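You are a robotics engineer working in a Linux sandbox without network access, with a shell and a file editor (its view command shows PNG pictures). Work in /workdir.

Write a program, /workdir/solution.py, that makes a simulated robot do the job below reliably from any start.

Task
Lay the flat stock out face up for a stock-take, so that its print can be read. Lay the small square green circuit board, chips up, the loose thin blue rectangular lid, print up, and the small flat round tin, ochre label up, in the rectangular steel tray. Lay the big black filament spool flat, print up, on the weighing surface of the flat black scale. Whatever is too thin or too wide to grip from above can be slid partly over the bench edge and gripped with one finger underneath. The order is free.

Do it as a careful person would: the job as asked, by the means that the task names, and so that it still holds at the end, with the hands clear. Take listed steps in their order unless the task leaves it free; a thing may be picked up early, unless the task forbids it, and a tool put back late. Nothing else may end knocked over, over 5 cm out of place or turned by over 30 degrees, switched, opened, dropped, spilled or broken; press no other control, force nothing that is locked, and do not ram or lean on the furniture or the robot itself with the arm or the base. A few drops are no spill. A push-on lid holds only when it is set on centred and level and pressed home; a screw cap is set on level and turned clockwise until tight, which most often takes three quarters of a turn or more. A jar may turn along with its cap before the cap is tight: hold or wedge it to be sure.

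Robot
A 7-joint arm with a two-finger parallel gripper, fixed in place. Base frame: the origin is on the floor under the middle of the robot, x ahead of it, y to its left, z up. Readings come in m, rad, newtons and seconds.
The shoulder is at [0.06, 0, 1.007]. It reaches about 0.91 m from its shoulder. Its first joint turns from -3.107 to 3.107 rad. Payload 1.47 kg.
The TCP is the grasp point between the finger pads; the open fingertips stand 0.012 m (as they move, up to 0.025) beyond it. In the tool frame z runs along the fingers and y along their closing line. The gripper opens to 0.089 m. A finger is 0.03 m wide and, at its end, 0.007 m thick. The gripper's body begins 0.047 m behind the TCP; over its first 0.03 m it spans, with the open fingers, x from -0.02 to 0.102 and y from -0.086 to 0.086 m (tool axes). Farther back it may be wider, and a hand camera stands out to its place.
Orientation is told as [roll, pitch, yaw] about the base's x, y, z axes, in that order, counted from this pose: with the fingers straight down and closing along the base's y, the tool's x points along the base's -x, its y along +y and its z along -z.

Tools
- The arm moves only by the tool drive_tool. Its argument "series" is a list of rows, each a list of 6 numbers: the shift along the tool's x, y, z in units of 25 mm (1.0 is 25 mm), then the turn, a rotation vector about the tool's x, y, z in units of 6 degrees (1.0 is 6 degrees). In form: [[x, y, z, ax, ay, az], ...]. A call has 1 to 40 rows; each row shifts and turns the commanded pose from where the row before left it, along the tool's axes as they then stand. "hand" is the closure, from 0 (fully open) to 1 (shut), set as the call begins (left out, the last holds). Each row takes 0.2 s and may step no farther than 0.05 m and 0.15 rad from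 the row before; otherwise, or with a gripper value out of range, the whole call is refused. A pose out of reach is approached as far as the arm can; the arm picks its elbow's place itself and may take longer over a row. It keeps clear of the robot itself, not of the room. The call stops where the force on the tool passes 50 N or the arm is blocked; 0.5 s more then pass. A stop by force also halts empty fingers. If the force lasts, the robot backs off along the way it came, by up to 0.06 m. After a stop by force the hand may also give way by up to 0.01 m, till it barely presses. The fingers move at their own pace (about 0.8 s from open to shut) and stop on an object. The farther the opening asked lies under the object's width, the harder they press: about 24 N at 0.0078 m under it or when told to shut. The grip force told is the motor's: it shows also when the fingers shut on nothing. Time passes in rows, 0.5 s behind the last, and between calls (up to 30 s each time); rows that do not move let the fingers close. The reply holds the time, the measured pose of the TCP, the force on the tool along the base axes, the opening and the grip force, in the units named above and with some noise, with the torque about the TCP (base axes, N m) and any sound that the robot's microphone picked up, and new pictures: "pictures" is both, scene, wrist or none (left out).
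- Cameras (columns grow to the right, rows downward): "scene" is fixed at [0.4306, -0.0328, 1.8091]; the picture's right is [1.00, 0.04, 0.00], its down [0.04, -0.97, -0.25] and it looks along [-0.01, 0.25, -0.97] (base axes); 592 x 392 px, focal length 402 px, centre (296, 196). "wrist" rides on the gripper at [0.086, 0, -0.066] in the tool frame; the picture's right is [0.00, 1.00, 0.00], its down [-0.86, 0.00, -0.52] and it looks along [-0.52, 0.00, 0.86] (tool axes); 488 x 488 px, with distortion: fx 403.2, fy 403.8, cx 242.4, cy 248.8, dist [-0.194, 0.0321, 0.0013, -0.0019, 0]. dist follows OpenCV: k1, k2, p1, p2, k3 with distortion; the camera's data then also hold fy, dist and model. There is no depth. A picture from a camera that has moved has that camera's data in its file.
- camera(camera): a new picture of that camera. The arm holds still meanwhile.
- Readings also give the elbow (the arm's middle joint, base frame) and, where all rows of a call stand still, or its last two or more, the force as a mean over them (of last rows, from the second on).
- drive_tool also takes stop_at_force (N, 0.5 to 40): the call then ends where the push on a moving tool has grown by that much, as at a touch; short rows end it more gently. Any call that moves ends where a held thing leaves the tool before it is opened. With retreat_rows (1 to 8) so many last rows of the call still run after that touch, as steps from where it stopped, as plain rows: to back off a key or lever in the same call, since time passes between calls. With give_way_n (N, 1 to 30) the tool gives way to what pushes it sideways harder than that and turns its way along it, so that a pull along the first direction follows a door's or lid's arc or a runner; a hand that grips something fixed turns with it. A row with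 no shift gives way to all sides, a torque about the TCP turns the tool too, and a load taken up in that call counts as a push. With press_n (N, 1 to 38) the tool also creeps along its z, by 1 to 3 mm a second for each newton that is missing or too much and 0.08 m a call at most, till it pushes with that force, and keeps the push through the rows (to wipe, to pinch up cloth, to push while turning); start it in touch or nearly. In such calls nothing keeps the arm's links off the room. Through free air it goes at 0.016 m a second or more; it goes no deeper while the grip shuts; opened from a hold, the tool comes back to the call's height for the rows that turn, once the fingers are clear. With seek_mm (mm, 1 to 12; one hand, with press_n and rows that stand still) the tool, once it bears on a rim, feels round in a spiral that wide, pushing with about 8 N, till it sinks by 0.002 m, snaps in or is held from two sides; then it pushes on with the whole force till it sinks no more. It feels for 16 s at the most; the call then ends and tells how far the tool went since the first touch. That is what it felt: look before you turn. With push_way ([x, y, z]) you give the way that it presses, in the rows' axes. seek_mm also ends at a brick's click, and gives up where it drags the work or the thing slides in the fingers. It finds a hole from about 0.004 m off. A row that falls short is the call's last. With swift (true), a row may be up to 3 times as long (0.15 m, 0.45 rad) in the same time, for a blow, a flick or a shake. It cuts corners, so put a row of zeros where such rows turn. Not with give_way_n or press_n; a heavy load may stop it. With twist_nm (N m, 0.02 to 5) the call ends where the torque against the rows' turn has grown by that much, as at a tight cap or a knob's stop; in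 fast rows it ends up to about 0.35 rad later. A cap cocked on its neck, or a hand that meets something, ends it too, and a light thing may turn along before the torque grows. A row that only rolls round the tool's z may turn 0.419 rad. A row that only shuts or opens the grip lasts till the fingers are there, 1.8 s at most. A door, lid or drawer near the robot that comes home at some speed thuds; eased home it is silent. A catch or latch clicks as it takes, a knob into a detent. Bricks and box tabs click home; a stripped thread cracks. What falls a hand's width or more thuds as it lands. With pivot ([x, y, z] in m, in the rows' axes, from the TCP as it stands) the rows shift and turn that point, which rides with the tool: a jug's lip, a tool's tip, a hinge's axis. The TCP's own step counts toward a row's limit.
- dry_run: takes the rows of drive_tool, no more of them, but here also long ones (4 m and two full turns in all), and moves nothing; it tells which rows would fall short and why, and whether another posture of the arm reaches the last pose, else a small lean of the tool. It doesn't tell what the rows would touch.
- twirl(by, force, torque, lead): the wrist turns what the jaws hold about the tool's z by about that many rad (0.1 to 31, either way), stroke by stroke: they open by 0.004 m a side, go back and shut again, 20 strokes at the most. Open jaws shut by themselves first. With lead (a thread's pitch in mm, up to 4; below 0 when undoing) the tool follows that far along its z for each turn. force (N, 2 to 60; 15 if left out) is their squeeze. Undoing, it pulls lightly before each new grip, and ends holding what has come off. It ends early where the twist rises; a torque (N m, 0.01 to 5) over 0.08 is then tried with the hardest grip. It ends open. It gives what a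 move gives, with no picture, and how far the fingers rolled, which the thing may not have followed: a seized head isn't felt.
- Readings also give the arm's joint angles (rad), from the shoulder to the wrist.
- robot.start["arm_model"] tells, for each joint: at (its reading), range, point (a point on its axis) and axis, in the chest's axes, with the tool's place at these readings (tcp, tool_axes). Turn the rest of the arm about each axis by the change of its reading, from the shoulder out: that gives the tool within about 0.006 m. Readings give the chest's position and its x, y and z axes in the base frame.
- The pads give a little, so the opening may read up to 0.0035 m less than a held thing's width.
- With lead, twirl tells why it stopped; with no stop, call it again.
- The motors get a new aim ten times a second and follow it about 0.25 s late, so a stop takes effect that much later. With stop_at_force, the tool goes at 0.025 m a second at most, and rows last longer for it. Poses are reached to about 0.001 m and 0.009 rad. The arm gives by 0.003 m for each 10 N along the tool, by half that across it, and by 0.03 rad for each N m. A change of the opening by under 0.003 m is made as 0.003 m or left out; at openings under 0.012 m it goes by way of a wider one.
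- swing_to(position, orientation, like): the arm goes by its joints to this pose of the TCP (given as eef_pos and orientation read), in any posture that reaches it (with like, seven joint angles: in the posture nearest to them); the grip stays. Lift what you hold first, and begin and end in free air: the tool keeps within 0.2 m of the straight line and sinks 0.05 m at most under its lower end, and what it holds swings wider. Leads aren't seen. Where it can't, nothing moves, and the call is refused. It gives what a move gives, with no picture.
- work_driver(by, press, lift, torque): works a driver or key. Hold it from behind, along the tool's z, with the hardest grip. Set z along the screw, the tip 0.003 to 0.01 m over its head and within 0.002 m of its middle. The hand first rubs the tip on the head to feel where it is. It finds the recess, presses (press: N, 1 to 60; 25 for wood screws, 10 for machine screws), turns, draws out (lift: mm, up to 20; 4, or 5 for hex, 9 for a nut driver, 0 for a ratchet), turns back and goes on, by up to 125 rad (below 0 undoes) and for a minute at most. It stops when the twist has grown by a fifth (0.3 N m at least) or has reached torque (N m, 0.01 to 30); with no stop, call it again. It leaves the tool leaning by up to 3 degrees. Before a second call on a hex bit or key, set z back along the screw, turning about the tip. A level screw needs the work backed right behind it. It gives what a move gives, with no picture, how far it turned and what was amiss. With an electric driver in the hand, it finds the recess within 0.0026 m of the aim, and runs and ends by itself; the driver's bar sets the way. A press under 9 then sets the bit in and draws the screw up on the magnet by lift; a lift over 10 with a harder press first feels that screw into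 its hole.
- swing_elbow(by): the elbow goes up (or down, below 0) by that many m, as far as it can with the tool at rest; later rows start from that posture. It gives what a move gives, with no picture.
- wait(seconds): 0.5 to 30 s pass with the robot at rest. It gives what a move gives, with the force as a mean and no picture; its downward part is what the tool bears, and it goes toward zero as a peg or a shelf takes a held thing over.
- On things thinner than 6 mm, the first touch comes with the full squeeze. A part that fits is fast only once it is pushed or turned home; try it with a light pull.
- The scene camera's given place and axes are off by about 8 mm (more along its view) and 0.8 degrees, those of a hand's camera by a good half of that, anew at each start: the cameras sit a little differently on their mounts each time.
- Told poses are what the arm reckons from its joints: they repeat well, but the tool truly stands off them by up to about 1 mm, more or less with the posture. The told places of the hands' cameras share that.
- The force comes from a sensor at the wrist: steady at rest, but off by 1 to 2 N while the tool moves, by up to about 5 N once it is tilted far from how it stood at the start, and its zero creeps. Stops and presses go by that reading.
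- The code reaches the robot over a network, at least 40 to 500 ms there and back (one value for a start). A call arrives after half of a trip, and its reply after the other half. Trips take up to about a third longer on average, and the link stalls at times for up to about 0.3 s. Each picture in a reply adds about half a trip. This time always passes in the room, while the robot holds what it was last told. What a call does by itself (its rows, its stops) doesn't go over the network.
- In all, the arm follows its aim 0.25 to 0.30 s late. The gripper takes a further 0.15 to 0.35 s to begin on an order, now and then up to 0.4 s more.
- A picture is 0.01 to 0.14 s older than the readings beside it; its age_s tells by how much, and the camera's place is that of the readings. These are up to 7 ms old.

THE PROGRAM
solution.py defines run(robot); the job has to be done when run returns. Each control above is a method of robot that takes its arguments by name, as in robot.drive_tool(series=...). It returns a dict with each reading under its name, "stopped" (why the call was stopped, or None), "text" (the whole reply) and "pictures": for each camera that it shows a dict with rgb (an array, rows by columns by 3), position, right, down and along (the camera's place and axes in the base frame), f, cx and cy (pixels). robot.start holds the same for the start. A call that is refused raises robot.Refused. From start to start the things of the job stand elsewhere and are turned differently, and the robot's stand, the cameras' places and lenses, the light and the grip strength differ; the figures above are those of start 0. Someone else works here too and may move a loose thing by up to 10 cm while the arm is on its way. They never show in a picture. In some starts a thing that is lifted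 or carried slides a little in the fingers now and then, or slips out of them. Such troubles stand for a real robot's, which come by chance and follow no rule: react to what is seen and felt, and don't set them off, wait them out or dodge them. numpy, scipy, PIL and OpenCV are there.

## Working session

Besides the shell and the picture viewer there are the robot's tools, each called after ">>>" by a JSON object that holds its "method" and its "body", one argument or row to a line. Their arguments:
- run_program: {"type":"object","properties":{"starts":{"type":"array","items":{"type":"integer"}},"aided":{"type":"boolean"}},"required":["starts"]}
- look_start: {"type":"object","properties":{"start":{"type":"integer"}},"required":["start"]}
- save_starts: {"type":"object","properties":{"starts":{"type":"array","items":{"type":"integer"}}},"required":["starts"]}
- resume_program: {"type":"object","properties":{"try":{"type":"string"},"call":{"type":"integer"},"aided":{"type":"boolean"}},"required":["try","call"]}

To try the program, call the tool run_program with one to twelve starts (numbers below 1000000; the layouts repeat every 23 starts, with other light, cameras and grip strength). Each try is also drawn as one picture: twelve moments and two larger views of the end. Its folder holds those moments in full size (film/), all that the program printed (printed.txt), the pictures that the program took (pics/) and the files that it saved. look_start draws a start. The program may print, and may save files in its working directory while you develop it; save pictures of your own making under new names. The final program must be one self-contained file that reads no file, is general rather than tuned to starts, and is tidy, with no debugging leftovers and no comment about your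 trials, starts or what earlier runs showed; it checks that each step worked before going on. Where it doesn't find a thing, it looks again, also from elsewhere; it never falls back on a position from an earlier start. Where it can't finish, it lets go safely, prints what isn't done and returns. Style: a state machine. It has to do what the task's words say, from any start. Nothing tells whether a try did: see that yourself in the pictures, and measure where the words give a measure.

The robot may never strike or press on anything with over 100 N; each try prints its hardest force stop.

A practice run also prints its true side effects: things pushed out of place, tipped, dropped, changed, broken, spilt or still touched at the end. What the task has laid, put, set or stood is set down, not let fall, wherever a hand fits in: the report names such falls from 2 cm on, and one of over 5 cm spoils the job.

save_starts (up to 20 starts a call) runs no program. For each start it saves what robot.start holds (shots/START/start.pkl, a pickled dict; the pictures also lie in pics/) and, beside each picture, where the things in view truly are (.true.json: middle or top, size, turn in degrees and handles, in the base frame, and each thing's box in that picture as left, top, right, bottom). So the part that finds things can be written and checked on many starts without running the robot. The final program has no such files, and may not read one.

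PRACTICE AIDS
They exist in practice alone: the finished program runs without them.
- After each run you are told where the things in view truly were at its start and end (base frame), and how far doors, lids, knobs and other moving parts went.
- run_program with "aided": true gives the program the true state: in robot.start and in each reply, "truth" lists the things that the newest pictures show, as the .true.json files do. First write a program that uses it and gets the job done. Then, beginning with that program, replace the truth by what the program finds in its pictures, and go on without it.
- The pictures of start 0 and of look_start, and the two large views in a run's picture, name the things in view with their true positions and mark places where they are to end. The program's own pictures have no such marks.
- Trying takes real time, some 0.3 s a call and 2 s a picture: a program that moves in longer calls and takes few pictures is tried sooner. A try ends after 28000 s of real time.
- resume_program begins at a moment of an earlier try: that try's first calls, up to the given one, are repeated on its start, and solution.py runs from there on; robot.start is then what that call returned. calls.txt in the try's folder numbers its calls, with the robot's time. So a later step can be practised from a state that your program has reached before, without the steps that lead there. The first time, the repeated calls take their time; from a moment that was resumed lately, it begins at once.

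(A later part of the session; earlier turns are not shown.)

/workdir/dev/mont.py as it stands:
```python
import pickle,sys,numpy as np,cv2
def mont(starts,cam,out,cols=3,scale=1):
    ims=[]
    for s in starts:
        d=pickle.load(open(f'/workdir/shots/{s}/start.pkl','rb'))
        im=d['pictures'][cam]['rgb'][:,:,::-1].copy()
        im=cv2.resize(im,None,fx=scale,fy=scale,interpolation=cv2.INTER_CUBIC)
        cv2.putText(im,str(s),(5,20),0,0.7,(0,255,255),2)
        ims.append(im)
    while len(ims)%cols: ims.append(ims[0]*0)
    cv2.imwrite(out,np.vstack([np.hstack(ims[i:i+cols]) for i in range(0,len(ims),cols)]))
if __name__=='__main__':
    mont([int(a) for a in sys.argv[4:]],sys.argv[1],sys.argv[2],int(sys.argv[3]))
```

```bash
cd /workdir; python3 dev/mont.py scene dev/m1.png 3 12 13 14 15 16 17;python3 dev/mont.py scene dev/m2.png 3 18 19 20 21 22
python3 - <<'E'
import json,pickle
for s in range(23):
    d=pickle.load(open(f'/workdir/shots/{s}/start.pkl','rb'))
    print(s,d['eef_pos'],d['orientation'],d['chest position'],d['joint angles'],d['pictures']['scene']['position'],d['pictures']['scene']['f'], d['pictures']['scene']['rgb'].shape)
    for t in json.load(open(f'/workdir/shots/{s}/pics/000_scene.true.json'))['things']:
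        print('   ',t['name'],t.get('centre',t.get('top')),t.get('size'),t.get('yaw'),t.get('tilt')) if 'size' in t else print('    ',t)
E
```

```text
0 [0.4072, -0.0317, 1.0615] [0.0, 0.0, 0.0] [0.0001, -0.0002, 1.0071] [1.25, -0.894, -0.864, 2.145, -0.637, 1.655, -2.588] [ 0.4306 -0.0328  1.8091] 402.1 (392, 592, 3)
    power board [0.827, 0.237, 0.765] [0.05, 0.05, 0.01] -57.0 0
    steel charging tray [0.658, -0.035, 0.767] [0.2, 0.13, 0.014] -45.0 0
    screw box lid [0.516, 0.106, 0.761] [0.06, 0.042, 0.001] -45.0 0
    flux tin [0.742, 0.031, 0.767] [0.042, 0.042, 0.015] 14.0 0
    black filament spool [0.324, 0.291, 0.79] [0.2, 0.2, 0.06] -49.0 0
    kitchen scale pan [0.235, 0.497, 0.778] [0.146, 0.14] -45.0 None
1 [0.4339, -0.163, 1.0403] [0.0, -0.001, -0.002] [0.0003, -0.0001, 1.0071] [-0.742, -0.255, 0.293, 2.084, 0.075, 1.3, 2.665] [0.283  0.1902 1.8884] 332.7 (392, 592, 3)
    power board [0.837, -0.066, 0.765] [0.05, 0.05, 0.01] 101.0 0
    steel charging tray [0.665, 0.008, 0.767] [0.2, 0.13, 0.014] 2.0 0
    screw box lid [0.516, 0.106, 0.761] [0.06, 0.042, 0.001] -45.0 0
    flux tin [0.583, 0.161, 0.767] [0.042, 0.042, 0.015] -155.0 0
    black filament spool [0.376, 0.297, 0.79] [0.2, 0.2, 0.06] 35.0 0
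    kitchen scale pan [0.235, 0.497, 0.778] [0.146, 0.14] -45.0 None
2 [0.4754, -0.2437, 1.0143] [0.0, 0.0, 0.0] [-0.0001, 0.0001, 1.007] [-0.478, 0.012, -0.052, 1.888, 0.0, 1.239, 2.611] [0.6506 0.4467 1.7994] 373.7 (392, 592, 3)
    power board [0.753, -0.11, 0.765] [0.05, 0.05, 0.01] 59.0 0
    steel charging tray [0.39, -0.14, 0.767] [0.2, 0.13, 0.014] -90.0 0
    screw box lid [0.39, 0.06, 0.761] [0.06, 0.042, 0.001] -90.0 0
    flux tin [0.728, 0.02, 0.767] [0.042, 0.042, 0.015] -53.0 0
    black filament spool [0.415, 0.249, 0.79] [0.2, 0.2, 0.06] 154.0 0
    kitchen scale pan [0.468, 0.535, 0.778] [0.146, 0.14] -90.0 None
     {'name': 'checker load key', 'centre': [0.627, -0.215, 0.783], 'handles': [[0.627, -0.215, 0.784]], 'moves': 'slides', 'axis': [0.0, 0.0, -1.0], 'now': -0.0, 'shut_open': [0.0, 0.002]}
    battery checker [0.635, -0.18, 0.774] [0.1, 0.06, 0.029] -90.0 0
     {'name': 'radio throttle stick', 'centre': [0.69, -0.32, 0.821], 'handles': [[0.688, -0.32, 0.824]], 'moves': 'turns', 'axis': [0.0, 1.0, 0.0], 'pivot': [0.702, -0.32, 0.794], 'now': -25.0, 'shut_open': [-25.0, 25.0], 'box': [139, 135, 147, 147]}
     {'name': 'radio power key', 'centre': [0.698, -0.365, 0.801], 'handles': [[0.698, -0.365, 0.802]], 'moves': 'slides', 'axis': [0.0, 0.0, -1.0], 'now': -0.0, 'shut_open': [0.0, 0.002]}
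     {'name': 'radio roll stick', 'centre': [0.702, -0.41, 0.823], 'handles': [[0.702, -0.41, 0.827]], 'moves': 'turns', 'axis': [1.0, 0.0, 0.0], 'pivot': [0.702, -0.41, 0.794], 'now': -0.0, 'shut_open': [-25.0, 25.0], 'box': [124, 116, 134, 127]}
    radio transmitter [0.737, -0.365, 0.78] [0.168, 0.225, 0.04] -90.0 0
     {'name': 'radio arm key', 'centre': [0.753, -0.305, 0.801], 'handles': [[0.753, -0.305, 0.802]], 'moves': 'slides', 'axis': [0.0, 0.0, -1.0], 'now': -0.0, 'shut_open': [0.0, 0.002]}
    white propeller [0.595, 0.0, 0.769] [0.216, 0.036, 0.018] -90.0 0
    long cable small plug [0.6, -0.511, 0.763] [0.01, 0.006, 0.022] 0.0 89
    short cable small plug [0.64, -0.541, 0.763] [0.01, 0.006, 0.022] 0.0 89
3 [0.376, 0.1093, 1.0981] [0.0, 0.0, 0.0] [-0.0001, -0.0, 1.0071] [1.199, -0.627, -0.599, 2.103, -0.337, 1.578, -2.449] [ 0.6594 -0.0632  1.8202] 309.6 (392, 592, 3)
    power board [0.604, 0.112, 0.765] [0.05, 0.05, 0.01] -114.0 0
    steel charging tray [0.684, -0.057, 0.767] [0.2, 0.13, 0.014] 150.0 0
    screw box lid [0.481, 0.142, 0.761] [0.06, 0.042, 0.001] -45.0 0
    flux tin [0.732, 0.08, 0.767] [0.042, 0.042, 0.015] -167.0 0
    black filament spool [0.36, 0.359, 0.79] [0.2, 0.2, 0.06] 103.0 0
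    kitchen scale pan [0.2, 0.533, 0.778] [0.146, 0.14] -45.0 None
4 [0.3033, 0.3721, 1.0078] [0.0, 0.0, 0.0] [-0.0, -0.0001, 1.007] [0.967, -0.106, 0.024, 2.04, 0.002, 1.208, -2.152] [0.7474 0.2418 1.9195] 431.5 (392, 592, 3)
    power board [0.75, 0.322, 0.765] [0.05, 0.05, 0.01] 44.0 0
    steel charging tray [0.767, -0.159, 0.767] [0.2, 0.13, 0.014] 158.0 0
    screw box lid [0.481, 0.142, 0.761] [0.06, 0.042, 0.001] -45.0 0
    flux tin [0.541, 0.176, 0.767] [0.042, 0.042, 0.015] 88.0 0
    black filament spool [0.387, 0.354, 0.79] [0.2, 0.2, 0.06] 32.0 0
    kitchen scale pan [0.2, 0.533, 0.778] [0.146, 0.14] -45.0 None
    kitchen scale [0.187, 0.52, 0.769] [0.17, 0.22, 0.018] -45.0 0
     {'name': 'sponge', 'centre': [0.438, 0.552, 0.776], 'corners': [[0.491, 0.541, 0.763], [0.428, 0.605, 0.763], [0.385, 0.562, 0.763], [0.449, 0.499, 0.789]], 'top_z': 0.792, 'box': [421, 237, 466, 275]}
     {'name': 'flux remover button', 'centre': [0.254, 0.686, 0.893], 'handles': [[0.254, 0.686, 0.899]], 'moves': 'slides', 'axis': [0.0, 0.0, -1.0], 'now': -0.0, 'shut_open': [0.0, 0.003], 'box': [523, 190, 531, 197]}
    paint brush [0.569, 0.414, 0.768] [0.22, 0.051, 0.017] -45.0 0
    flux remover can [0.254, 0.686, 0.822] [0.045, 0.045, 0.123] -45.0 0
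    soldering iron [0.454, 0.72, 0.796] [0.185, 0.017, 0.017] -45.0 2
    iron rest [0.457, 0.716, 0.782] [0.184, 0.05, 0.044] -45.0 0
5 [0.4202, 0.3298, 1.0695] [0.002, 0.004, -0.005] [0.0002, -0.0001, 1.007] [0.707, 0.033, 0.035, 1.709, 0.003, 1.401, -2.396] [0.2521 0.0356 1.8985] 438.8 (392, 592, 3)
    power board [0.882, -0.016, 0.765] [0.05, 0.05, 0.01] -65.0 0
    steel charging tray [0.798, -0.133, 0.767] [0.2, 0.13, 0.014] -57.0 0
    screw box lid [0.516, 0.106, 0.761] [0.06, 0.042, 0.001] -45.0 0
    flux tin [0.589, 0.001, 0.767] [0.042, 0.042, 0.015] -119.0 0
    black filament spool [0.448, 0.262, 0.79] [0.2, 0.2, 0.06] -137.0 0
    kitchen scale pan [0.235, 0.497, 0.778] [0.146, 0.14] -45.0 None
     {'name': 'sponge', 'centre': [0.474, 0.516, 0.776], 'corners': [[0.527, 0.506, 0.763], [0.463, 0.569, 0.763], [0.421, 0.527, 0.763], [0.484, 0.463, 0.789]], 'top_z': 0.792}
    paint brush [0.605, 0.378, 0.768] [0.22, 0.051, 0.017] -45.0 0
     {'name': 'kitchen scale tare button', 'centre': [0.201, 0.385, 0.779], 'handles': [[0.201, 0.385, 0.781]], 'moves': 'slides', 'axis': [0.0, 0.0, -1.0], 'now': -0.0, 'shut_open': [0.0, 0.002], 'box': [183, 225, 190, 232]}
     {'name': 'flux remover button', 'centre': [0.29, 0.651, 0.893], 'handles': [[0.29, 0.651, 0.899]], 'moves': 'slides', 'axis': [0.0, 0.0, -1.0], 'now': -0.0, 'shut_open': [0.0, 0.003], 'box': [120, 123, 128, 130]}
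    kitchen scale [0.223, 0.484, 0.769] [0.17, 0.22, 0.018] -45.0 0
    wire offcut [0.53, 0.551, 0.761] [0.014, 0.003, 0.003] -25.0 30
    wire offcut [0.556, 0.541, 0.761] [0.014, 0.003, 0.003] 85.0 30
    flux remover can [0.29, 0.651, 0.822] [0.045, 0.045, 0.123] -45.0 0
    white propeller [0.704, 0.209, 0.769] [0.216, 0.036, 0.018] -45.0 0
6 [0.4711, 0.2508, 1.0125] [0.0, 0.0, 0.0] [0.0001, -0.0, 1.007] [0.398, 0.014, 0.152, 1.892, -0.003, 1.234, -2.592] [0.5428 0.313  1.9056] 429.5 (392, 592, 3)
    power board [0.767, 0.1, 0.765] [0.05, 0.05, 0.01] 67.0 0
    steel charging tray [0.829, -0.077, 0.767] [0.2, 0.13, 0.014] -138.0 0
    screw box lid [0.516, 0.177, 0.761] [0.06, 0.042, 0.001] -45.0 0
    flux tin [0.59, 0.237, 0.767] [0.042, 0.042, 0.015] 171.0 0
    black filament spool [0.374, 0.377, 0.79] [0.2, 0.2, 0.06] -160.0 0
    kitchen scale pan [0.235, 0.568, 0.778] [0.146, 0.14] -45.0 None
    white propeller [0.704, 0.279, 0.769] [0.216, 0.036, 0.018] -45.0 0
    paint brush [0.605, 0.449, 0.768] [0.22, 0.051, 0.017] -45.0 0
     {'name': 'sponge', 'centre': [0.474, 0.587, 0.776], 'corners': [[0.527, 0.576, 0.763], [0.463, 0.64, 0.763], [0.421, 0.597, 0.763], [0.484, 0.534, 0.789]], 'top_z': 0.792, 'box': [367, 313, 406, 342]}
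     {'name': 'kitchen scale tare button', 'centre': [0.201, 0.455, 0.779], 'handles': [[0.201, 0.455, 0.781]], 'moves': 'slides', 'axis': [0.0, 0.0, -1.0], 'now': -0.0, 'shut_open': [0.0, 0.002], 'box': [422, 216, 429, 222]}
7 [0.3519, 0.3124, 0.998] [0.0, 0.0, 0.0] [-0.0, -0.0, 1.0071] [0.798, -0.159, 0.021, 2.124, 0.003, 1.176, -2.327] [0.3708 0.1754 1.9298] 449.1 (392, 592, 3)
    power board [0.601, -0.037, 0.765] [0.05, 0.05, 0.01] 164.0 0
    steel charging tray [0.764, -0.121, 0.767] [0.2, 0.13, 0.014] 161.0 0
    screw box lid [0.481, 0.071, 0.761] [0.06, 0.042, 0.001] -45.0 0
    flux tin [0.651, 0.048, 0.767] [0.042, 0.042, 0.015] -164.0 0
    black filament spool [0.379, 0.267, 0.79] [0.2, 0.2, 0.06] -24.0 0
    kitchen scale pan [0.2, 0.462, 0.778] [0.146, 0.14] -45.0 None
     {'name': 'sponge', 'centre': [0.438, 0.481, 0.776], 'corners': [[0.491, 0.47, 0.763], [0.428, 0.534, 0.763], [0.385, 0.492, 0.763], [0.449, 0.428, 0.789]], 'top_z': 0.792, 'box': [202, 71, 241, 99]}
    kitchen scale [0.187, 0.449, 0.769] [0.17, 0.22, 0.018] -45.0 0
    paint brush [0.569, 0.343, 0.768] [0.22, 0.051, 0.017] -45.0 0
     {'name': 'flux remover button', 'centre': [0.254, 0.615, 0.893], 'handles': [[0.254, 0.615, 0.899]], 'moves': 'slides', 'axis': [0.0, 0.0, -1.0], 'now': -0.0, 'shut_open': [0.0, 0.003], 'box': [111, 86, 119, 93]}
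    wire offcut [0.494, 0.516, 0.761] [0.014, 0.003, 0.003] -25.0 30
    wire offcut [0.52, 0.506, 0.761] [0.014, 0.003, 0.003] 85.0 30
    flux remover can [0.254, 0.615, 0.822] [0.045, 0.045, 0.123] -45.0 0
    iron rest [0.457, 0.646, 0.782] [0.184, 0.05, 0.044] -45.0 0
    white propeller [0.668, 0.174, 0.769] [0.216, 0.036, 0.018] -45.0 0
    soldering iron [0.454, 0.649, 0.796] [0.185, 0.017, 0.017] -45.0 2
8 [0.3077, 0.3867, 1.0927] [0.0, 0.0, 0.002] [0.0001, -0.0002, 1.0069] [0.995, -0.063, 0.005, 1.751, 0.0, 1.454, -2.142] [0.9625 0.1709 2.1619] 536.9 (392, 592, 3)
    power board [0.706, 0.181, 0.765] [0.05, 0.05, 0.01] -66.0 0
    steel charging tray [0.784, -0.019, 0.767] [0.2, 0.13, 0.014] 77.0 0
    screw box lid [0.551, 0.142, 0.761] [0.06, 0.042, 0.001] -45.0 0
    flux tin [0.62, 0.144, 0.767] [0.042, 0.042, 0.015] -16.0 0
    black filament spool [0.397, 0.31, 0.79] [0.2, 0.2, 0.06] -152.0 0
    kitchen scale pan [0.271, 0.533, 0.778] [0.146, 0.14] -45.0 None
     {'name': 'kitchen scale tare button', 'centre': [0.236, 0.42, 0.779], 'handles': [[0.236, 0.42, 0.781]], 'moves': 'slides', 'axis': [0.0, 0.0, -1.0], 'now': -0.0, 'shut_open': [0.0, 0.002]}
    kitchen scale [0.258, 0.52, 0.769] [0.17, 0.22, 0.018] -45.0 0
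     {'name': 'flux remover button', 'centre': [0.325, 0.686, 0.893], 'handles': [[0.325, 0.686, 0.899]], 'moves': 'slides', 'axis': [0.0, 0.0, -1.0], 'now': -0.0, 'shut_open': [0.0, 0.003], 'box': [466, 87, 473, 94]}
    flux remover can [0.325, 0.686, 0.822] [0.045, 0.045, 0.123] -45.0 0
     {'name': 'sponge', 'centre': [0.509, 0.552, 0.776], 'corners': [[0.562, 0.541, 0.763], [0.498, 0.605, 0.763], [0.456, 0.562, 0.763], [0.519, 0.499, 0.789]], 'top_z': 0.792, 'box': [398, 154, 438, 194]}
9 [0.4438, -0.1746, 1.0523] [0.0, 0.002, 0.002] [-0.0001, 0.0001, 1.0069] [-0.799, -0.208, 0.335, 2.004, 0.068, 1.337, 2.653] [0.6524 0.0521 1.9156] 331.5 (392, 592, 3)
    power board [0.748, -0.027, 0.765] [0.05, 0.05, 0.01] 165.0 0
    steel charging tray [0.797, -0.249, 0.767] [0.2, 0.13, 0.014] -138.0 0
    screw box lid [0.516, 0.036, 0.761] [0.06, 0.042, 0.001] -45.0 0
    flux tin [0.53, -0.046, 0.767] [0.042, 0.042, 0.015] -159.0 0
    black filament spool [0.403, 0.242, 0.79] [0.2, 0.2, 0.06] 118.0 0
    kitchen scale pan [0.235, 0.426, 0.778] [0.146, 0.14] -45.0 None
10 [0.3978, 0.3506, 1.0256] [0.0, 0.0, 0.002] [0.0, -0.0001, 1.007] [0.749, 0.028, 0.056, 1.84, -0.002, 1.274, -2.337] [0.7678 0.2907 1.9174] 492.4 (392, 592, 3)
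    power board [0.655, 0.151, 0.765] [0.05, 0.05, 0.01] -103.0 0
    steel charging tray [0.827, -0.161, 0.767] [0.2, 0.13, 0.014] 127.0 0
    screw box lid [0.516, 0.106, 0.761] [0.06, 0.042, 0.001] -45.0 0
    flux tin [0.686, 0.398, 0.767] [0.042, 0.042, 0.015] -29.0 0
    black filament spool [0.387, 0.273, 0.79] [0.2, 0.2, 0.06] 159.0 0
    kitchen scale pan [0.235, 0.497, 0.778] [0.146, 0.14] -45.0 None
     {'name': 'sponge', 'centre': [0.474, 0.516, 0.776], 'corners': [[0.526, 0.506, 0.763], [0.463, 0.569, 0.763], [0.421, 0.527, 0.763], [0.484, 0.464, 0.789]], 'top_z': 0.792, 'box': [425, 264, 476, 302]}
    paint brush [0.604, 0.379, 0.768] [0.22, 0.051, 0.017] -45.0 0
    kitchen scale [0.223, 0.484, 0.769] [0.17, 0.22, 0.018] -45.0 0
     {'name': 'flux remover button', 'centre': [0.29, 0.651, 0.893], 'handles': [[0.29, 0.651, 0.899]], 'moves': 'slides', 'axis': [0.0, 0.0, -1.0], 'now': -0.0, 'shut_open': [0.0, 0.003], 'box': [556, 229, 566, 237]}
    wire offcut [0.53, 0.551, 0.761] [0.014, 0.003, 0.003] -25.0 30
    wire offcut [0.556, 0.541, 0.761] [0.014, 0.003, 0.003] 85.0 30
    flux remover can [0.29, 0.651, 0.822] [0.045, 0.045, 0.123] -45.0 0
    white propeller [0.703, 0.209, 0.769] [0.216, 0.036, 0.018] -45.0 0
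    iron rest [0.493, 0.681, 0.782] [0.184, 0.05, 0.044] -45.0 0
    soldering iron [0.49, 0.685, 0.796] [0.185, 0.017, 0.017] -45.0 2
11 [0.4357, 0.109, 1.0305] [0.0, 0.0, 0.0] [-0.0001, -0.0001, 1.007] [1.571, -0.667, -0.99, 2.128, -0.548, 1.443, -2.368] [0.5921 0.4956 1.8308] 439.8 (392, 592, 3)
    power board [0.554, 0.268, 0.765] [0.05, 0.05, 0.01] -55.0 0
    steel charging tray [0.751, -0.124, 0.767] [0.2, 0.13, 0.014] 35.0 0
    screw box lid [0.481, 0.142, 0.761] [0.06, 0.042, 0.001] -45.0 0
    flux tin [0.559, 0.145, 0.767] [0.042, 0.042, 0.015] 52.0 0
    black filament spool [0.353, 0.358, 0.79] [0.2, 0.2, 0.06] -68.0 0
    kitchen scale pan [0.2, 0.533, 0.778] [0.146, 0.14] -45.0 None
    white propeller [0.668, 0.244, 0.769] [0.216, 0.036, 0.018] -45.0 0
    paint brush [0.569, 0.414, 0.768] [0.22, 0.051, 0.017] -45.0 0
12 [0.5205, -0.0901, 1.0324] [-0.002, 0.0, 0.0] [-0.0001, -0.0, 1.0069] [1.691, -1.04, -1.199, 1.808, -0.96, 1.758, -2.621] [0.8753 0.2125 1.815 ] 354.4 (392, 592, 3)
    power board [0.752, 0.261, 0.765] [0.05, 0.05, 0.01] 175.0 0
    steel charging tray [0.769, -0.061, 0.767] [0.2, 0.13, 0.014] 174.0 0
    screw box lid [0.516, 0.106, 0.761] [0.06, 0.042, 0.001] -45.0 0
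    flux tin [0.553, 0.197, 0.767] [0.042, 0.042, 0.015] -165.0 0
    black filament spool [0.412, 0.302, 0.79] [0.2, 0.2, 0.06] 26.0 0
    kitchen scale pan [0.235, 0.497, 0.778] [0.146, 0.14] -45.0 None
    white propeller [0.703, 0.209, 0.769] [0.216, 0.036, 0.018] -45.0 0
13 [0.3836, 0.08, 1.0826] [0.002, 0.0, 0.002] [-0.0, 0.0, 1.0071] [1.168, -0.67, -0.642, 2.154, -0.38, 1.553, -2.499] [0.7306 0.4326 1.8515] 458.9 (392, 592, 3)
    power board [0.817, 0.072, 0.765] [0.05, 0.05, 0.01] 140.0 0
    steel charging tray [0.866, -0.067, 0.767] [0.2, 0.13, 0.014] -143.0 0
    screw box lid [0.587, 0.106, 0.761] [0.06, 0.042, 0.001] -45.0 0
    flux tin [0.698, 0.19, 0.767] [0.042, 0.042, 0.015] -60.0 0
    black filament spool [0.444, 0.314, 0.79] [0.2, 0.2, 0.06] -125.0 0
    kitchen scale pan [0.306, 0.497, 0.778] [0.146, 0.14] -45.0 None
     {'name': 'kitchen scale tare button', 'centre': [0.271, 0.385, 0.779], 'handles': [[0.271, 0.385, 0.781]], 'moves': 'slides', 'axis': [0.0, 0.0, -1.0], 'now': -0.0, 'shut_open': [0.0, 0.002], 'box': [425, 210, 432, 217]}
14 [0.4569, -0.1724, 1.0025] [0.0, 0.0, 0.002] [-0.0, -0.0, 1.0069] [-0.942, -0.164, 0.499, 2.093, 0.084, 1.196, 2.66] [0.6476 0.0037 1.8713] 330.6 (392, 592, 3)
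    power board [0.782, 0.276, 0.765] [0.05, 0.05, 0.01] -5.0 0
    steel charging tray [0.756, -0.081, 0.767] [0.2, 0.13, 0.014] 106.0 0
    screw box lid [0.516, 0.106, 0.761] [0.06, 0.042, 0.001] -45.0 0
    flux tin [0.612, 0.152, 0.767] [0.042, 0.042, 0.015] -14.0 0
    black filament spool [0.41, 0.334, 0.79] [0.2, 0.2, 0.06] 54.0 0
    kitchen scale pan [0.235, 0.497, 0.778] [0.146, 0.14] -45.0 None
15 [0.4047, 0.3485, 1.0717] [0.0, 0.0, 0.0] [-0.0001, -0.0001, 1.0069] [0.764, 0.038, 0.028, 1.696, -0.002, 1.407, -2.351] [0.2067 0.2143 1.8516] 286.9 (392, 592, 3)
    power board [0.768, -0.049, 0.765] [0.05, 0.05, 0.01] -23.0 0
    steel charging tray [0.622, -0.071, 0.767] [0.2, 0.13, 0.014] -45.0 0
    screw box lid [0.481, 0.071, 0.761] [0.06, 0.042, 0.001] -45.0 0
    flux tin [0.617, 0.107, 0.767] [0.042, 0.042, 0.015] -46.0 0
    black filament spool [0.415, 0.258, 0.79] [0.2, 0.2, 0.06] -135.0 0
    kitchen scale pan [0.2, 0.462, 0.778] [0.146, 0.14] -45.0 None
     {'name': 'sponge', 'centre': [0.438, 0.481, 0.776], 'corners': [[0.491, 0.47, 0.763], [0.428, 0.534, 0.763], [0.386, 0.491, 0.763], [0.449, 0.428, 0.789]], 'top_z': 0.792, 'box': [199, 200, 223, 222]}
    paint brush [0.569, 0.343, 0.768] [0.22, 0.051, 0.017] -45.0 0
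    wire offcut [0.495, 0.515, 0.761] [0.014, 0.003, 0.003] -25.0 30
    wire offcut [0.521, 0.506, 0.761] [0.014, 0.003, 0.003] 85.0 30
    kitchen scale [0.187, 0.449, 0.769] [0.17, 0.22, 0.018] -45.0 0
    flux remover can [0.255, 0.615, 0.822] [0.045, 0.045, 0.123] -45.0 0
    wire offcut [0.411, 0.607, 0.761] [0.014, 0.003, 0.003] 30.0 30
    soldering iron [0.455, 0.649, 0.796] [0.185, 0.017, 0.017] -45.0 2
    iron rest [0.457, 0.646, 0.782] [0.184, 0.05, 0.044] -45.0 0
     {'name': 'thrust stand arm key', 'centre': [0.738, 0.41, 0.797], 'handles': [[0.738, 0.41, 0.798]], 'moves': 'slides', 'axis': [0.0, 0.0, -1.0], 'now': -0.0, 'shut_open': [0.0, 0.002]}
16 [0.4342, 0.311, 1.0517] [0.0, 0.0, 0.0] [0.0002, 0.0002, 1.0071] [0.656, 0.023, 0.038, 1.77, -0.002, 1.349, -2.449] [0.6326 0.3215 2.19  ] 502.0 (392, 592, 3)
    power board [0.689, 0.313, 0.765] [0.05, 0.05, 0.01] -88.0 0
    steel charging tray [0.614, 0.018, 0.767] [0.2, 0.13, 0.014] 162.0 0
    screw box lid [0.375, 0.177, 0.761] [0.06, 0.042, 0.001] -45.0 0
    flux tin [0.529, 0.205, 0.767] [0.042, 0.042, 0.015] -99.0 0
    black filament spool [0.262, 0.375, 0.79] [0.2, 0.2, 0.06] -74.0 0
    kitchen scale pan [0.094, 0.568, 0.778] [0.146, 0.14] -45.0 None
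    white propeller [0.562, 0.279, 0.769] [0.216, 0.036, 0.018] -45.0 0
    paint brush [0.463, 0.449, 0.768] [0.22, 0.051, 0.017] -45.0 0
     {'name': 'thrust stand arm key', 'centre': [0.632, 0.516, 0.797], 'handles': [[0.632, 0.516, 0.798]], 'moves': 'slides', 'axis': [0.0, 0.0, -1.0], 'now': -0.0, 'shut_open': [0.0, 0.002], 'box': [360, 338, 366, 345]}
     {'name': 'thrust stand throttle dial', 'centre': [0.677, 0.479, 0.805], 'handles': [[0.677, 0.479, 0.807]], 'moves': 'turns', 'axis': [0.0, 0.0, -1.0], 'pivot': [0.677, 0.479, 0.796], 'now': 0.0, 'shut_open': [0.0, 180.0], 'box': [341, 350, 351, 361]}
     {'name': 'sponge', 'centre': [0.332, 0.587, 0.776], 'corners': [[0.385, 0.576, 0.763], [0.322, 0.64, 0.763], [0.279, 0.597, 0.763], [0.343, 0.534, 0.789]], 'top_z': 0.792, 'box': [388, 223, 428, 259]}
    battery checker [0.718, 0.18, 0.774] [0.1, 0.06, 0.029] -45.0 0
     {'name': 'checker load key', 'centre': [0.737, 0.15, 0.783], 'handles': [[0.737, 0.15, 0.784]], 'moves': 'slides', 'axis': [0.0, 0.0, -1.0], 'now': -0.0, 'shut_open': [0.0, 0.002], 'box': [218, 343, 225, 350]}
17 [0.3616, 0.3925, 1.0847] [0.0, 0.0, 0.002] [0.0001, 0.0001, 1.007] [0.902, 0.058, 0.014, 1.635, -0.002, 1.447, -2.227] [0.2078 0.3835 2.243 ] 448.4 (392, 592, 3)
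    power board [0.609, 0.384, 0.765] [0.05, 0.05, 0.01] -76.0 0
    steel charging tray [0.582, 0.056, 0.767] [0.2, 0.13, 0.014] -83.0 0
    screw box lid [0.304, 0.247, 0.761] [0.06, 0.042, 0.001] -45.0 0
    flux tin [0.354, 0.453, 0.767] [0.042, 0.042, 0.015] -63.0 0
    black filament spool [0.148, 0.47, 0.79] [0.2, 0.2, 0.06] -42.0 0
    kitchen scale pan [0.023, 0.639, 0.778] [0.146, 0.14] -45.0 None
    paint brush [0.392, 0.52, 0.768] [0.22, 0.051, 0.017] -45.0 0
    white propeller [0.491, 0.35, 0.769] [0.216, 0.036, 0.018] -45.0 0
     {'name': 'thrust stand arm key', 'centre': [0.561, 0.587, 0.797], 'handles': [[0.561, 0.587, 0.798]], 'moves': 'slides', 'axis': [0.0, 0.0, -1.0], 'now': -0.0, 'shut_open': [0.0, 0.002]}
     {'name': 'thrust stand throttle dial', 'centre': [0.607, 0.55, 0.805], 'handles': [[0.607, 0.55, 0.807]], 'moves': 'turns', 'axis': [0.0, 0.0, -1.0], 'pivot': [0.607, 0.55, 0.796], 'now': 0.0, 'shut_open': [0.0, 180.0], 'box': [155, 245, 164, 254]}
     {'name': 'sponge', 'centre': [0.262, 0.658, 0.776], 'corners': [[0.314, 0.647, 0.763], [0.251, 0.71, 0.763], [0.209, 0.668, 0.763], [0.272, 0.605, 0.789]], 'top_z': 0.792, 'box': [237, 296, 267, 332]}
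    battery checker [0.647, 0.251, 0.774] [0.1, 0.06, 0.029] -45.0 0
18 [0.4622, 0.0224, 0.9968] [0.0, -0.002, 0.0] [-0.0001, -0.0001, 1.0071] [1.25, -0.517, -1.012, 2.187, -0.454, 1.278, -2.698] [0.3757 0.3515 1.9135] 385.4 (392, 592, 3)
    power board [0.644, 0.067, 0.765] [0.05, 0.05, 0.01] -59.0 0
    steel charging tray [0.82, -0.146, 0.767] [0.2, 0.13, 0.014] -22.0 0
    screw box lid [0.516, 0.106, 0.761] [0.06, 0.042, 0.001] -45.0 0
    flux tin [0.415, 0.142, 0.767] [0.042, 0.042, 0.015] 92.0 0
    black filament spool [0.395, 0.349, 0.79] [0.2, 0.2, 0.06] -37.0 0
    kitchen scale pan [0.235, 0.497, 0.778] [0.146, 0.14] -45.0 None
    white propeller [0.703, 0.209, 0.769] [0.216, 0.036, 0.018] -45.0 0
    paint brush [0.604, 0.379, 0.768] [0.22, 0.051, 0.017] -45.0 0
19 [0.532, -0.0449, 1.0269] [0.0, -0.002, 0.002] [-0.0001, 0.0001, 1.007] [-1.923, -0.887, 1.288, 1.82, 0.841, 1.625, 2.416] [0.7561 0.2406 1.9067] 423.7 (392, 592, 3)
    power board [0.798, 0.245, 0.765] [0.05, 0.05, 0.01] 134.0 0
    steel charging tray [0.767, -0.164, 0.767] [0.2, 0.13, 0.014] 115.0 0
    screw box lid [0.481, 0.071, 0.761] [0.06, 0.042, 0.001] -45.0 0
    flux tin [0.579, 0.161, 0.767] [0.042, 0.042, 0.015] -5.0 0
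    black filament spool [0.324, 0.246, 0.79] [0.2, 0.2, 0.06] 66.0 0
    kitchen scale pan [0.2, 0.462, 0.778] [0.146, 0.14] -45.0 None
    white propeller [0.668, 0.174, 0.769] [0.216, 0.036, 0.018] -45.0 0
     {'name': 'checker load key', 'centre': [0.843, 0.044, 0.783], 'handles': [[0.843, 0.044, 0.784]], 'moves': 'slides', 'axis': [0.0, 0.0, -1.0], 'now': -0.0, 'shut_open': [0.0, 0.002], 'box': [205, 314, 213, 321]}
    battery checker [0.824, 0.075, 0.774] [0.1, 0.06, 0.029] -45.0 0
     {'name': 'tool drawer', 'centre': [0.779, -0.098, 0.655], 'handles': [[0.651, -0.225, 0.675]], 'moves': 'slides', 'axis': [-0.71, -0.71, 0.0], 'now': 0.0, 'shut_open': [0.0, 0.32]}
20 [0.4628, 0.2664, 1.0131] [0.0, 0.0, 0.0] [0.0, -0.0, 1.0071] [0.504, 0.019, 0.08, 1.887, -0.002, 1.237, -2.557] [0.4756 0.529  2.1654] 538.5 (392, 592, 3)
    power board [0.658, 0.053, 0.765] [0.05, 0.05, 0.01] -142.0 0
    steel charging tray [0.712, -0.169, 0.767] [0.2, 0.13, 0.014] -35.0 0
    screw box lid [0.516, 0.036, 0.761] [0.06, 0.042, 0.001] -45.0 0
    flux tin [0.543, -0.051, 0.767] [0.042, 0.042, 0.015] -45.0 0
    black filament spool [0.393, 0.255, 0.79] [0.2, 0.2, 0.06] -133.0 0
    kitchen scale pan [0.235, 0.426, 0.778] [0.146, 0.14] -45.0 None
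    paint brush [0.604, 0.308, 0.768] [0.22, 0.051, 0.017] -45.0 0
     {'name': 'sponge', 'centre': [0.474, 0.446, 0.776], 'corners': [[0.526, 0.435, 0.763], [0.463, 0.499, 0.763], [0.421, 0.456, 0.763], [0.484, 0.393, 0.789]], 'top_z': 0.792, 'box': [269, 340, 314, 382]}
    wire offcut [0.556, 0.47, 0.761] [0.014, 0.003, 0.003] 85.0 30
    wire offcut [0.53, 0.48, 0.761] [0.014, 0.003, 0.003] -25.0 30
     {'name': 'kitchen scale tare button', 'centre': [0.201, 0.314, 0.779], 'handles': [[0.201, 0.314, 0.781]], 'moves': 'slides', 'axis': [0.0, 0.0, -1.0], 'now': -0.0, 'shut_open': [0.0, 0.002], 'box': [378, 277, 385, 284]}
    white propeller [0.704, 0.138, 0.769] [0.216, 0.036, 0.018] -45.0 0
    kitchen scale [0.223, 0.414, 0.769] [0.17, 0.22, 0.018] -45.0 0
     {'name': 'thrust stand arm key', 'centre': [0.773, 0.375, 0.797], 'handles': [[0.773, 0.375, 0.798]], 'moves': 'slides', 'axis': [0.0, 0.0, -1.0], 'now': -0.0, 'shut_open': [0.0, 0.002], 'box': [160, 360, 168, 368]}
    flux remover can [0.29, 0.58, 0.822] [0.045, 0.045, 0.123] -45.0 0
     {'name': 'thrust stand throttle dial', 'centre': [0.819, 0.338, 0.805], 'handles': [[0.819, 0.338, 0.807]], 'moves': 'turns', 'axis': [0.0, 0.0, -1.0], 'pivot': [0.819, 0.338, 0.796], 'now': 0.0, 'shut_open': [0.0, 180.0], 'box': [135, 347, 148, 359]}
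21 [0.4246, 0.3236, 1.0484] [0.0, 0.0, 0.0] [-0.0, 0.0001, 1.007] [0.691, 0.026, 0.035, 1.775, 0.0, 1.339, -2.416] [0.356  0.1462 1.882 ] 472.0 (392, 592, 3)
    power board [0.815, 0.288, 0.765] [0.05, 0.05, 0.01] 98.0 0
    steel charging tray [0.735, -0.011, 0.767] [0.2, 0.13, 0.014] 141.0 0
    screw box lid [0.481, 0.141, 0.761] [0.06, 0.042, 0.001] -45.0 0
    flux tin [0.625, 0.177, 0.767] [0.042, 0.042, 0.015] -153.0 0
    black filament spool [0.342, 0.291, 0.79] [0.2, 0.2, 0.06] -123.0 0
    kitchen scale pan [0.2, 0.532, 0.778] [0.146, 0.14] -45.0 None
    paint brush [0.569, 0.414, 0.768] [0.22, 0.051, 0.017] -45.0 0
     {'name': 'sponge', 'centre': [0.438, 0.552, 0.776], 'corners': [[0.491, 0.541, 0.763], [0.428, 0.604, 0.763], [0.386, 0.562, 0.763], [0.449, 0.499, 0.789]], 'top_z': 0.792, 'box': [257, 46, 297, 80]}
    white propeller [0.668, 0.244, 0.769] [0.216, 0.036, 0.018] -45.0 0
     {'name': 'kitchen scale tare button', 'centre': [0.165, 0.42, 0.779], 'handles': [[0.165, 0.42, 0.781]], 'moves': 'slides', 'axis': [0.0, 0.0, -1.0], 'now': -0.0, 'shut_open': [0.0, 0.002], 'box': [181, 147, 188, 155]}
    wire offcut [0.521, 0.576, 0.761] [0.014, 0.003, 0.003] 85.0 30
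    wire offcut [0.495, 0.586, 0.761] [0.014, 0.003, 0.003] -25.0 30
    kitchen scale [0.187, 0.52, 0.769] [0.17, 0.22, 0.018] -45.0 0
     {'name': 'flux remover button', 'centre': [0.255, 0.686, 0.893], 'handles': [[0.255, 0.686, 0.899]], 'moves': 'slides', 'axis': [0.0, 0.0, -1.0], 'now': -0.0, 'shut_open': [0.0, 0.003], 'box': [176, 10, 184, 19]}
     {'name': 'thrust stand arm key', 'centre': [0.738, 0.481, 0.797], 'handles': [[0.738, 0.481, 0.798]], 'moves': 'slides', 'axis': [0.0, 0.0, -1.0], 'now': -0.0, 'shut_open': [0.0, 0.002], 'box': [405, 54, 413, 62]}
     {'name': 'thrust stand throttle dial', 'centre': [0.784, 0.444, 0.805], 'handles': [[0.783, 0.444, 0.807]], 'moves': 'turns', 'axis': [0.0, 0.0, -1.0], 'pivot': [0.783, 0.444, 0.796], 'now': 0.0, 'shut_open': [0.0, 180.0], 'box': [426, 59, 439, 73]}
22 [0.3765, 0.1088, 1.0656] [0.002, 0.0, -0.002] [-0.0001, -0.0, 1.007] [1.21, -0.654, -0.632, 2.203, -0.368, 1.497, -2.429] [0.7532 0.1417 1.8981] 365.7 (392, 592, 3)
    power board [0.646, 0.159, 0.765] [0.05, 0.05, 0.01] 84.0 0
    steel charging tray [0.811, -0.184, 0.767] [0.2, 0.13, 0.014] -174.0 0
    screw box lid [0.552, 0.071, 0.761] [0.06, 0.042, 0.001] -45.0 0
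    flux tin [0.631, 0.017, 0.767] [0.042, 0.042, 0.015] -86.0 0
    black filament spool [0.418, 0.282, 0.79] [0.2, 0.2, 0.06] -129.0 0
    kitchen scale pan [0.271, 0.462, 0.778] [0.146, 0.14] -45.0 None
```

View /workdir/dev/m1.png

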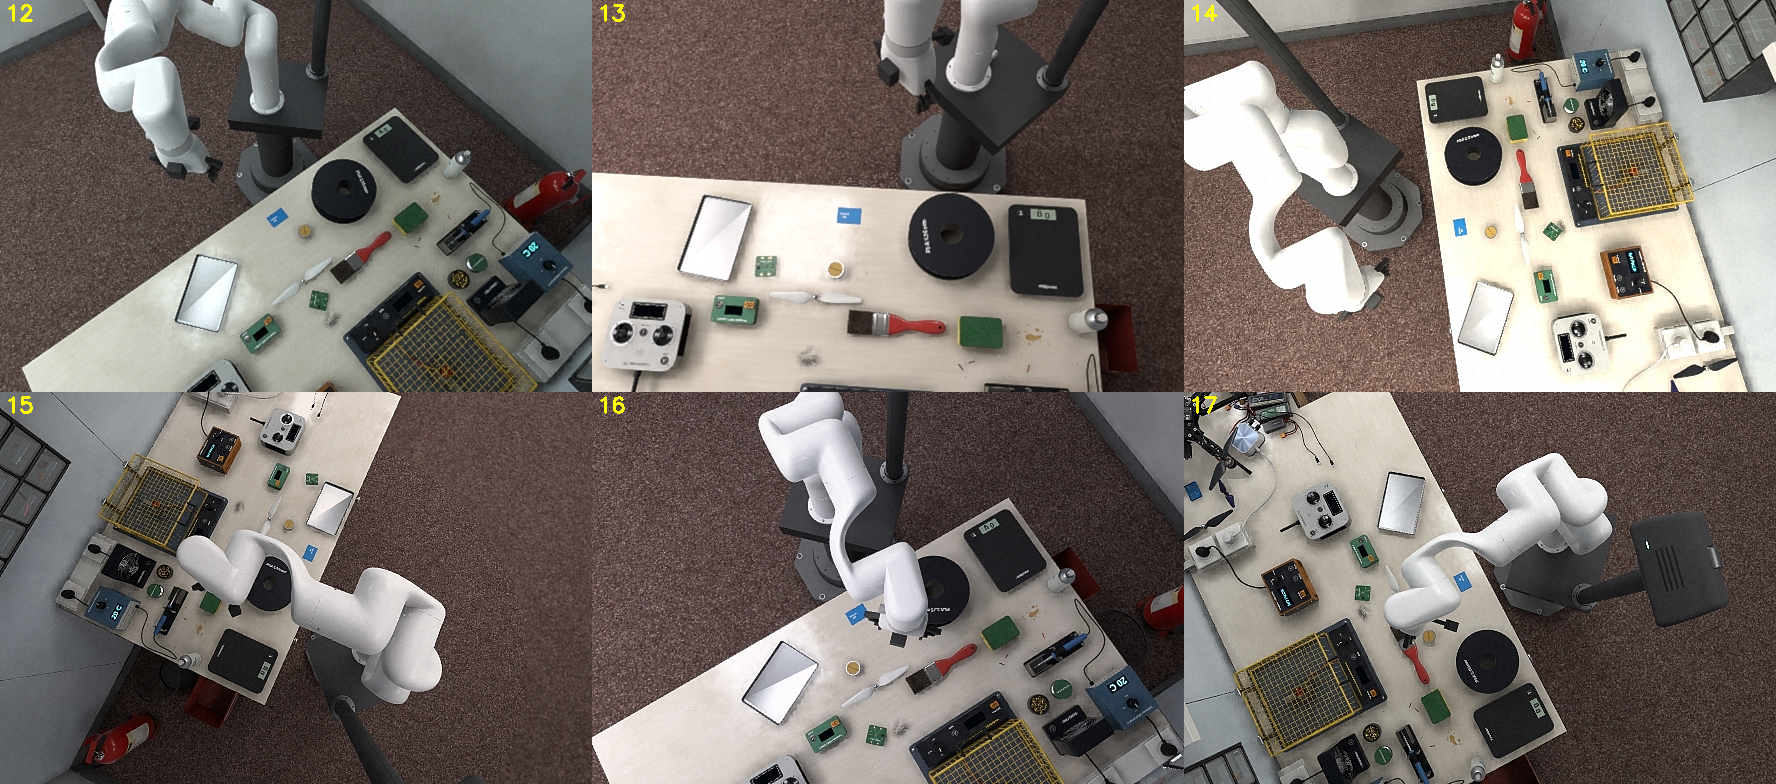

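View /workdir/dev/m2.png

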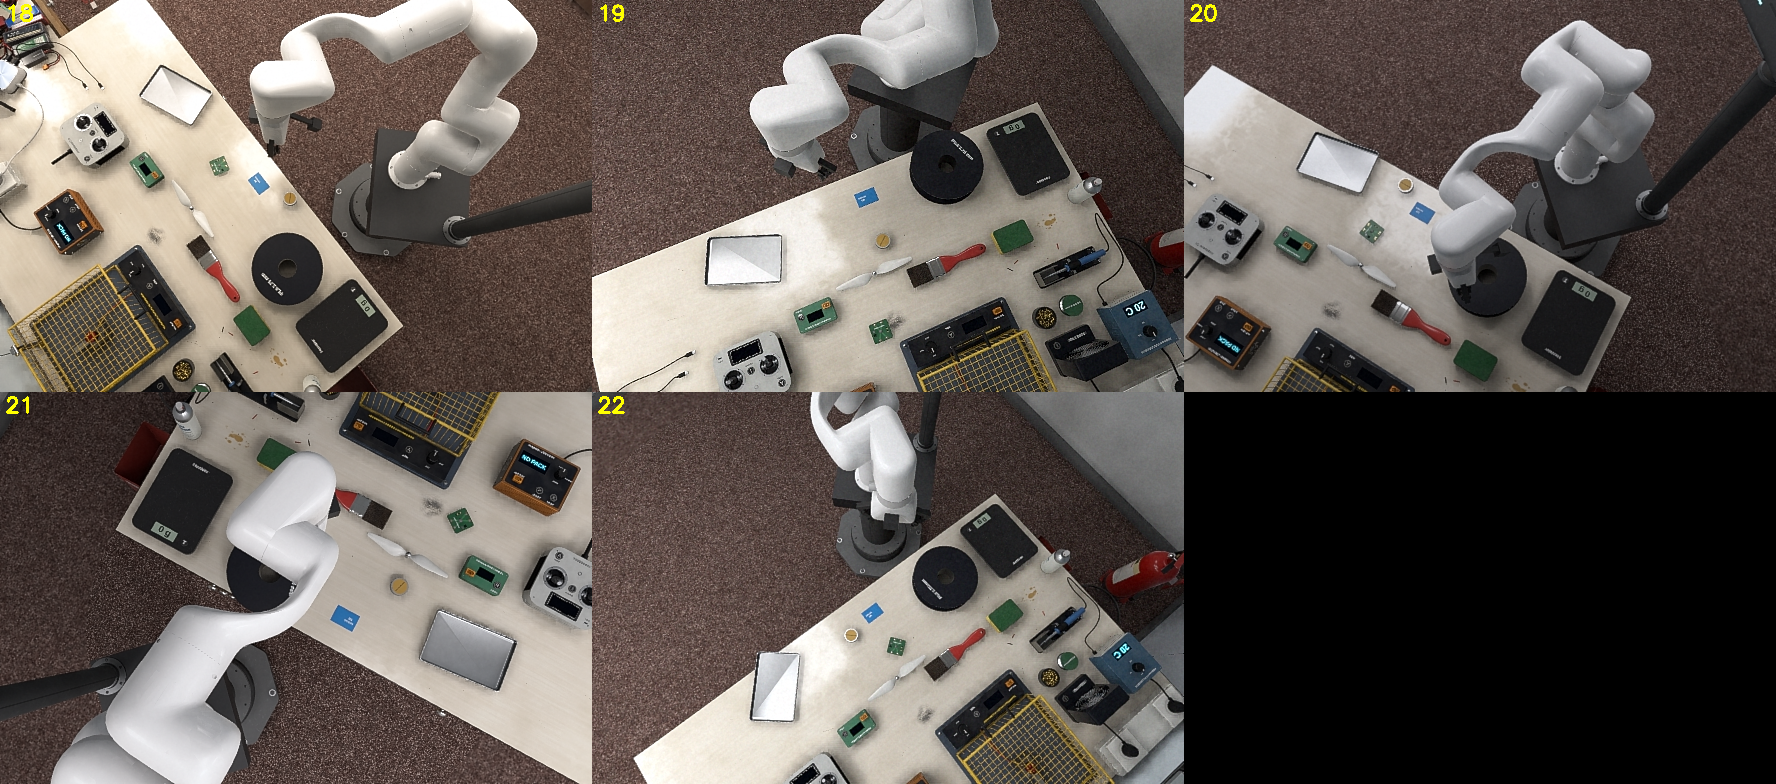

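```bash
cd /workdir; cat > dev/lib0.py <<'E'
import math, pickle, time
import numpy as np, cv2
from scipy.spatial.transform import Rotation as Rot
R0 = np.diag([-1.0, 1.0, -1.0])
def Rof(o): return Rot.from_euler('xyz', o).as_matrix() @ R0
def oof(R): return Rot.from_matrix(R @ R0).as_euler('xyz')
def Rz(a): return Rot.from_rotvec([0, 0, a]).as_matrix()
def down(yaw): return Rz(yaw) @ R0
def unit(v): v=np.asarray(v,float); return v/np.linalg.norm(v)
def frame(z, xhint):
    z=unit(z); x=np.asarray(xhint,float); x=unit(x-z*(x@z)); return np.column_stack([x,np.cross(z,x),z])
class A:
    def __init__(s, robot):
        s.r=robot; s.n=0; s.take(robot.start); s.p=s.mp.copy(); s.R=s.mR.copy(); s.log=[]
    def take(s, r):
        s.last=r; s.mp=np.array(r['eef_pos']); s.mR=Rof(r['orientation']); s.q=np.array(r['joint angles']); s.f=np.array(r['ft_force']); return r
    def say(s, tag):
        r=s.last
        print(tag,'t',r['clock'],'p',r['eef_pos'],'o',r['orientation'],'F',r['ft_force'],'M',r['moment'],'w',r['grip_width'],r['grip_force'],'q',r['joint angles'],'stop',r['stopped'])
    def rows(s, p, R, step=0.04, turn=0.12, p0=None, Rs=None):
        p0=s.p if p0 is None else p0; Rs=s.R if Rs is None else Rs
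        rv=Rot.from_matrix(Rs.T@R).as_rotvec(); d=np.asarray(p)-p0
        n=max(1,int(math.ceil(max(np.linalg.norm(d)/step,np.linalg.norm(rv)/turn))))
        out=[];Rc=Rs
        for i in range(n):
            out.append(list(Rc.T@d/n/0.025)+list(rv/n/math.radians(6)))
            Rc=Rc@Rot.from_rotvec(rv/n).as_matrix()
        return [[float(x) for x in r] for r in out]
    def move(s, p, R=None, step=0.04, turn=0.12, still=0, **kw):
        R=s.R if R is None else R
        rows=s.rows(p,R,step,turn)+[[0]*6]*still
        for i in range(0,len(rows),40):
            r=s.take(s.r.drive_tool(series=rows[i:i+40],**kw))
            if r['stopped']: break
        if r['stopped']: s.p=s.mp.copy(); s.R=s.mR.copy()
        else: s.p=np.array(p,float); s.R=R
        return r
    def hand(s, h, n=6, **kw):
        return s.take(s.r.drive_tool(series=[[0]*6]*n,hand=h,**kw))
    def swing(s,p,R,like=None):
        kw={} if like is None else dict(like=[float(x) for x in like])
        r=s.take(s.r.swing_to(position=[float(x) for x in p],orientation=[float(x) for x in oof(R)],**kw))
        s.p=np.array(p,float); s.R=R; return r
    def pic(s, cam='wrist', name=None):
        r=s.r.camera(camera=cam); s.n+=1
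        return r['pictures'][cam]
def truth(r,name):
    t=r['truth']
    if isinstance(t,dict): t=t.get('things',t)
    for x in t:
        if x['name']==name: return x
E
cat > dev/e1.py <<'E'
def run(robot):
    a=A(robot)
    print(type(robot.start['truth']), str(robot.start['truth'])[:300])
    sp=np.array([0.324,0.291,0.82])
    a.move([0.35,0.2,1.06],down(0.7)); a.say('m1')
    print(a.last['text']); print(list(a.last.keys()))
    a.pic()
    # camera straight above spool
    def look(target,dist,yaw,tilt):
        R=Rz(yaw)@Rot.from_rotvec([0,tilt,0]).as_matrix()@R0
        al=R@unit([-0.5183,0,0.8552]); cam=np.array(target)-al*dist
        a.move(cam-R@np.array([0.086,0,-0.066]),R); a.say('look'); a.pic()
    look(sp,0.3,0.78,0.545)
    look(sp,0.18,0.78,0.545)
    look(sp,0.25,0.78,0.0)
    look([0.235,0.497,0.78],0.3,1.0,0.4)
    look([0.516,0.106,0.76],0.2,0.3,0.545)
    look([0.658,-0.035,0.76],0.25,0.0,0.4)
    look([0.827,0.237,0.76],0.22,0.3,0.0)
    look([0.742,0.031,0.76],0.2,0.0,0.2)
    for h in (0.25,0.5,0.75,1.0):
        a.hand(h); a.say('hand%g'%h); a.pic()
    r=robot.camera(camera='scene'); print(r['text'], list(r.keys()))
    rows=a.rows([0.3,-0.1,0.8],frame([1,1,0],[1,-1,0]),step=10,turn=10)
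    print(robot.dry_run(series=rows))
E
cat dev/lib0.py dev/e1.py > solution.py
```

```text
(no output)
```

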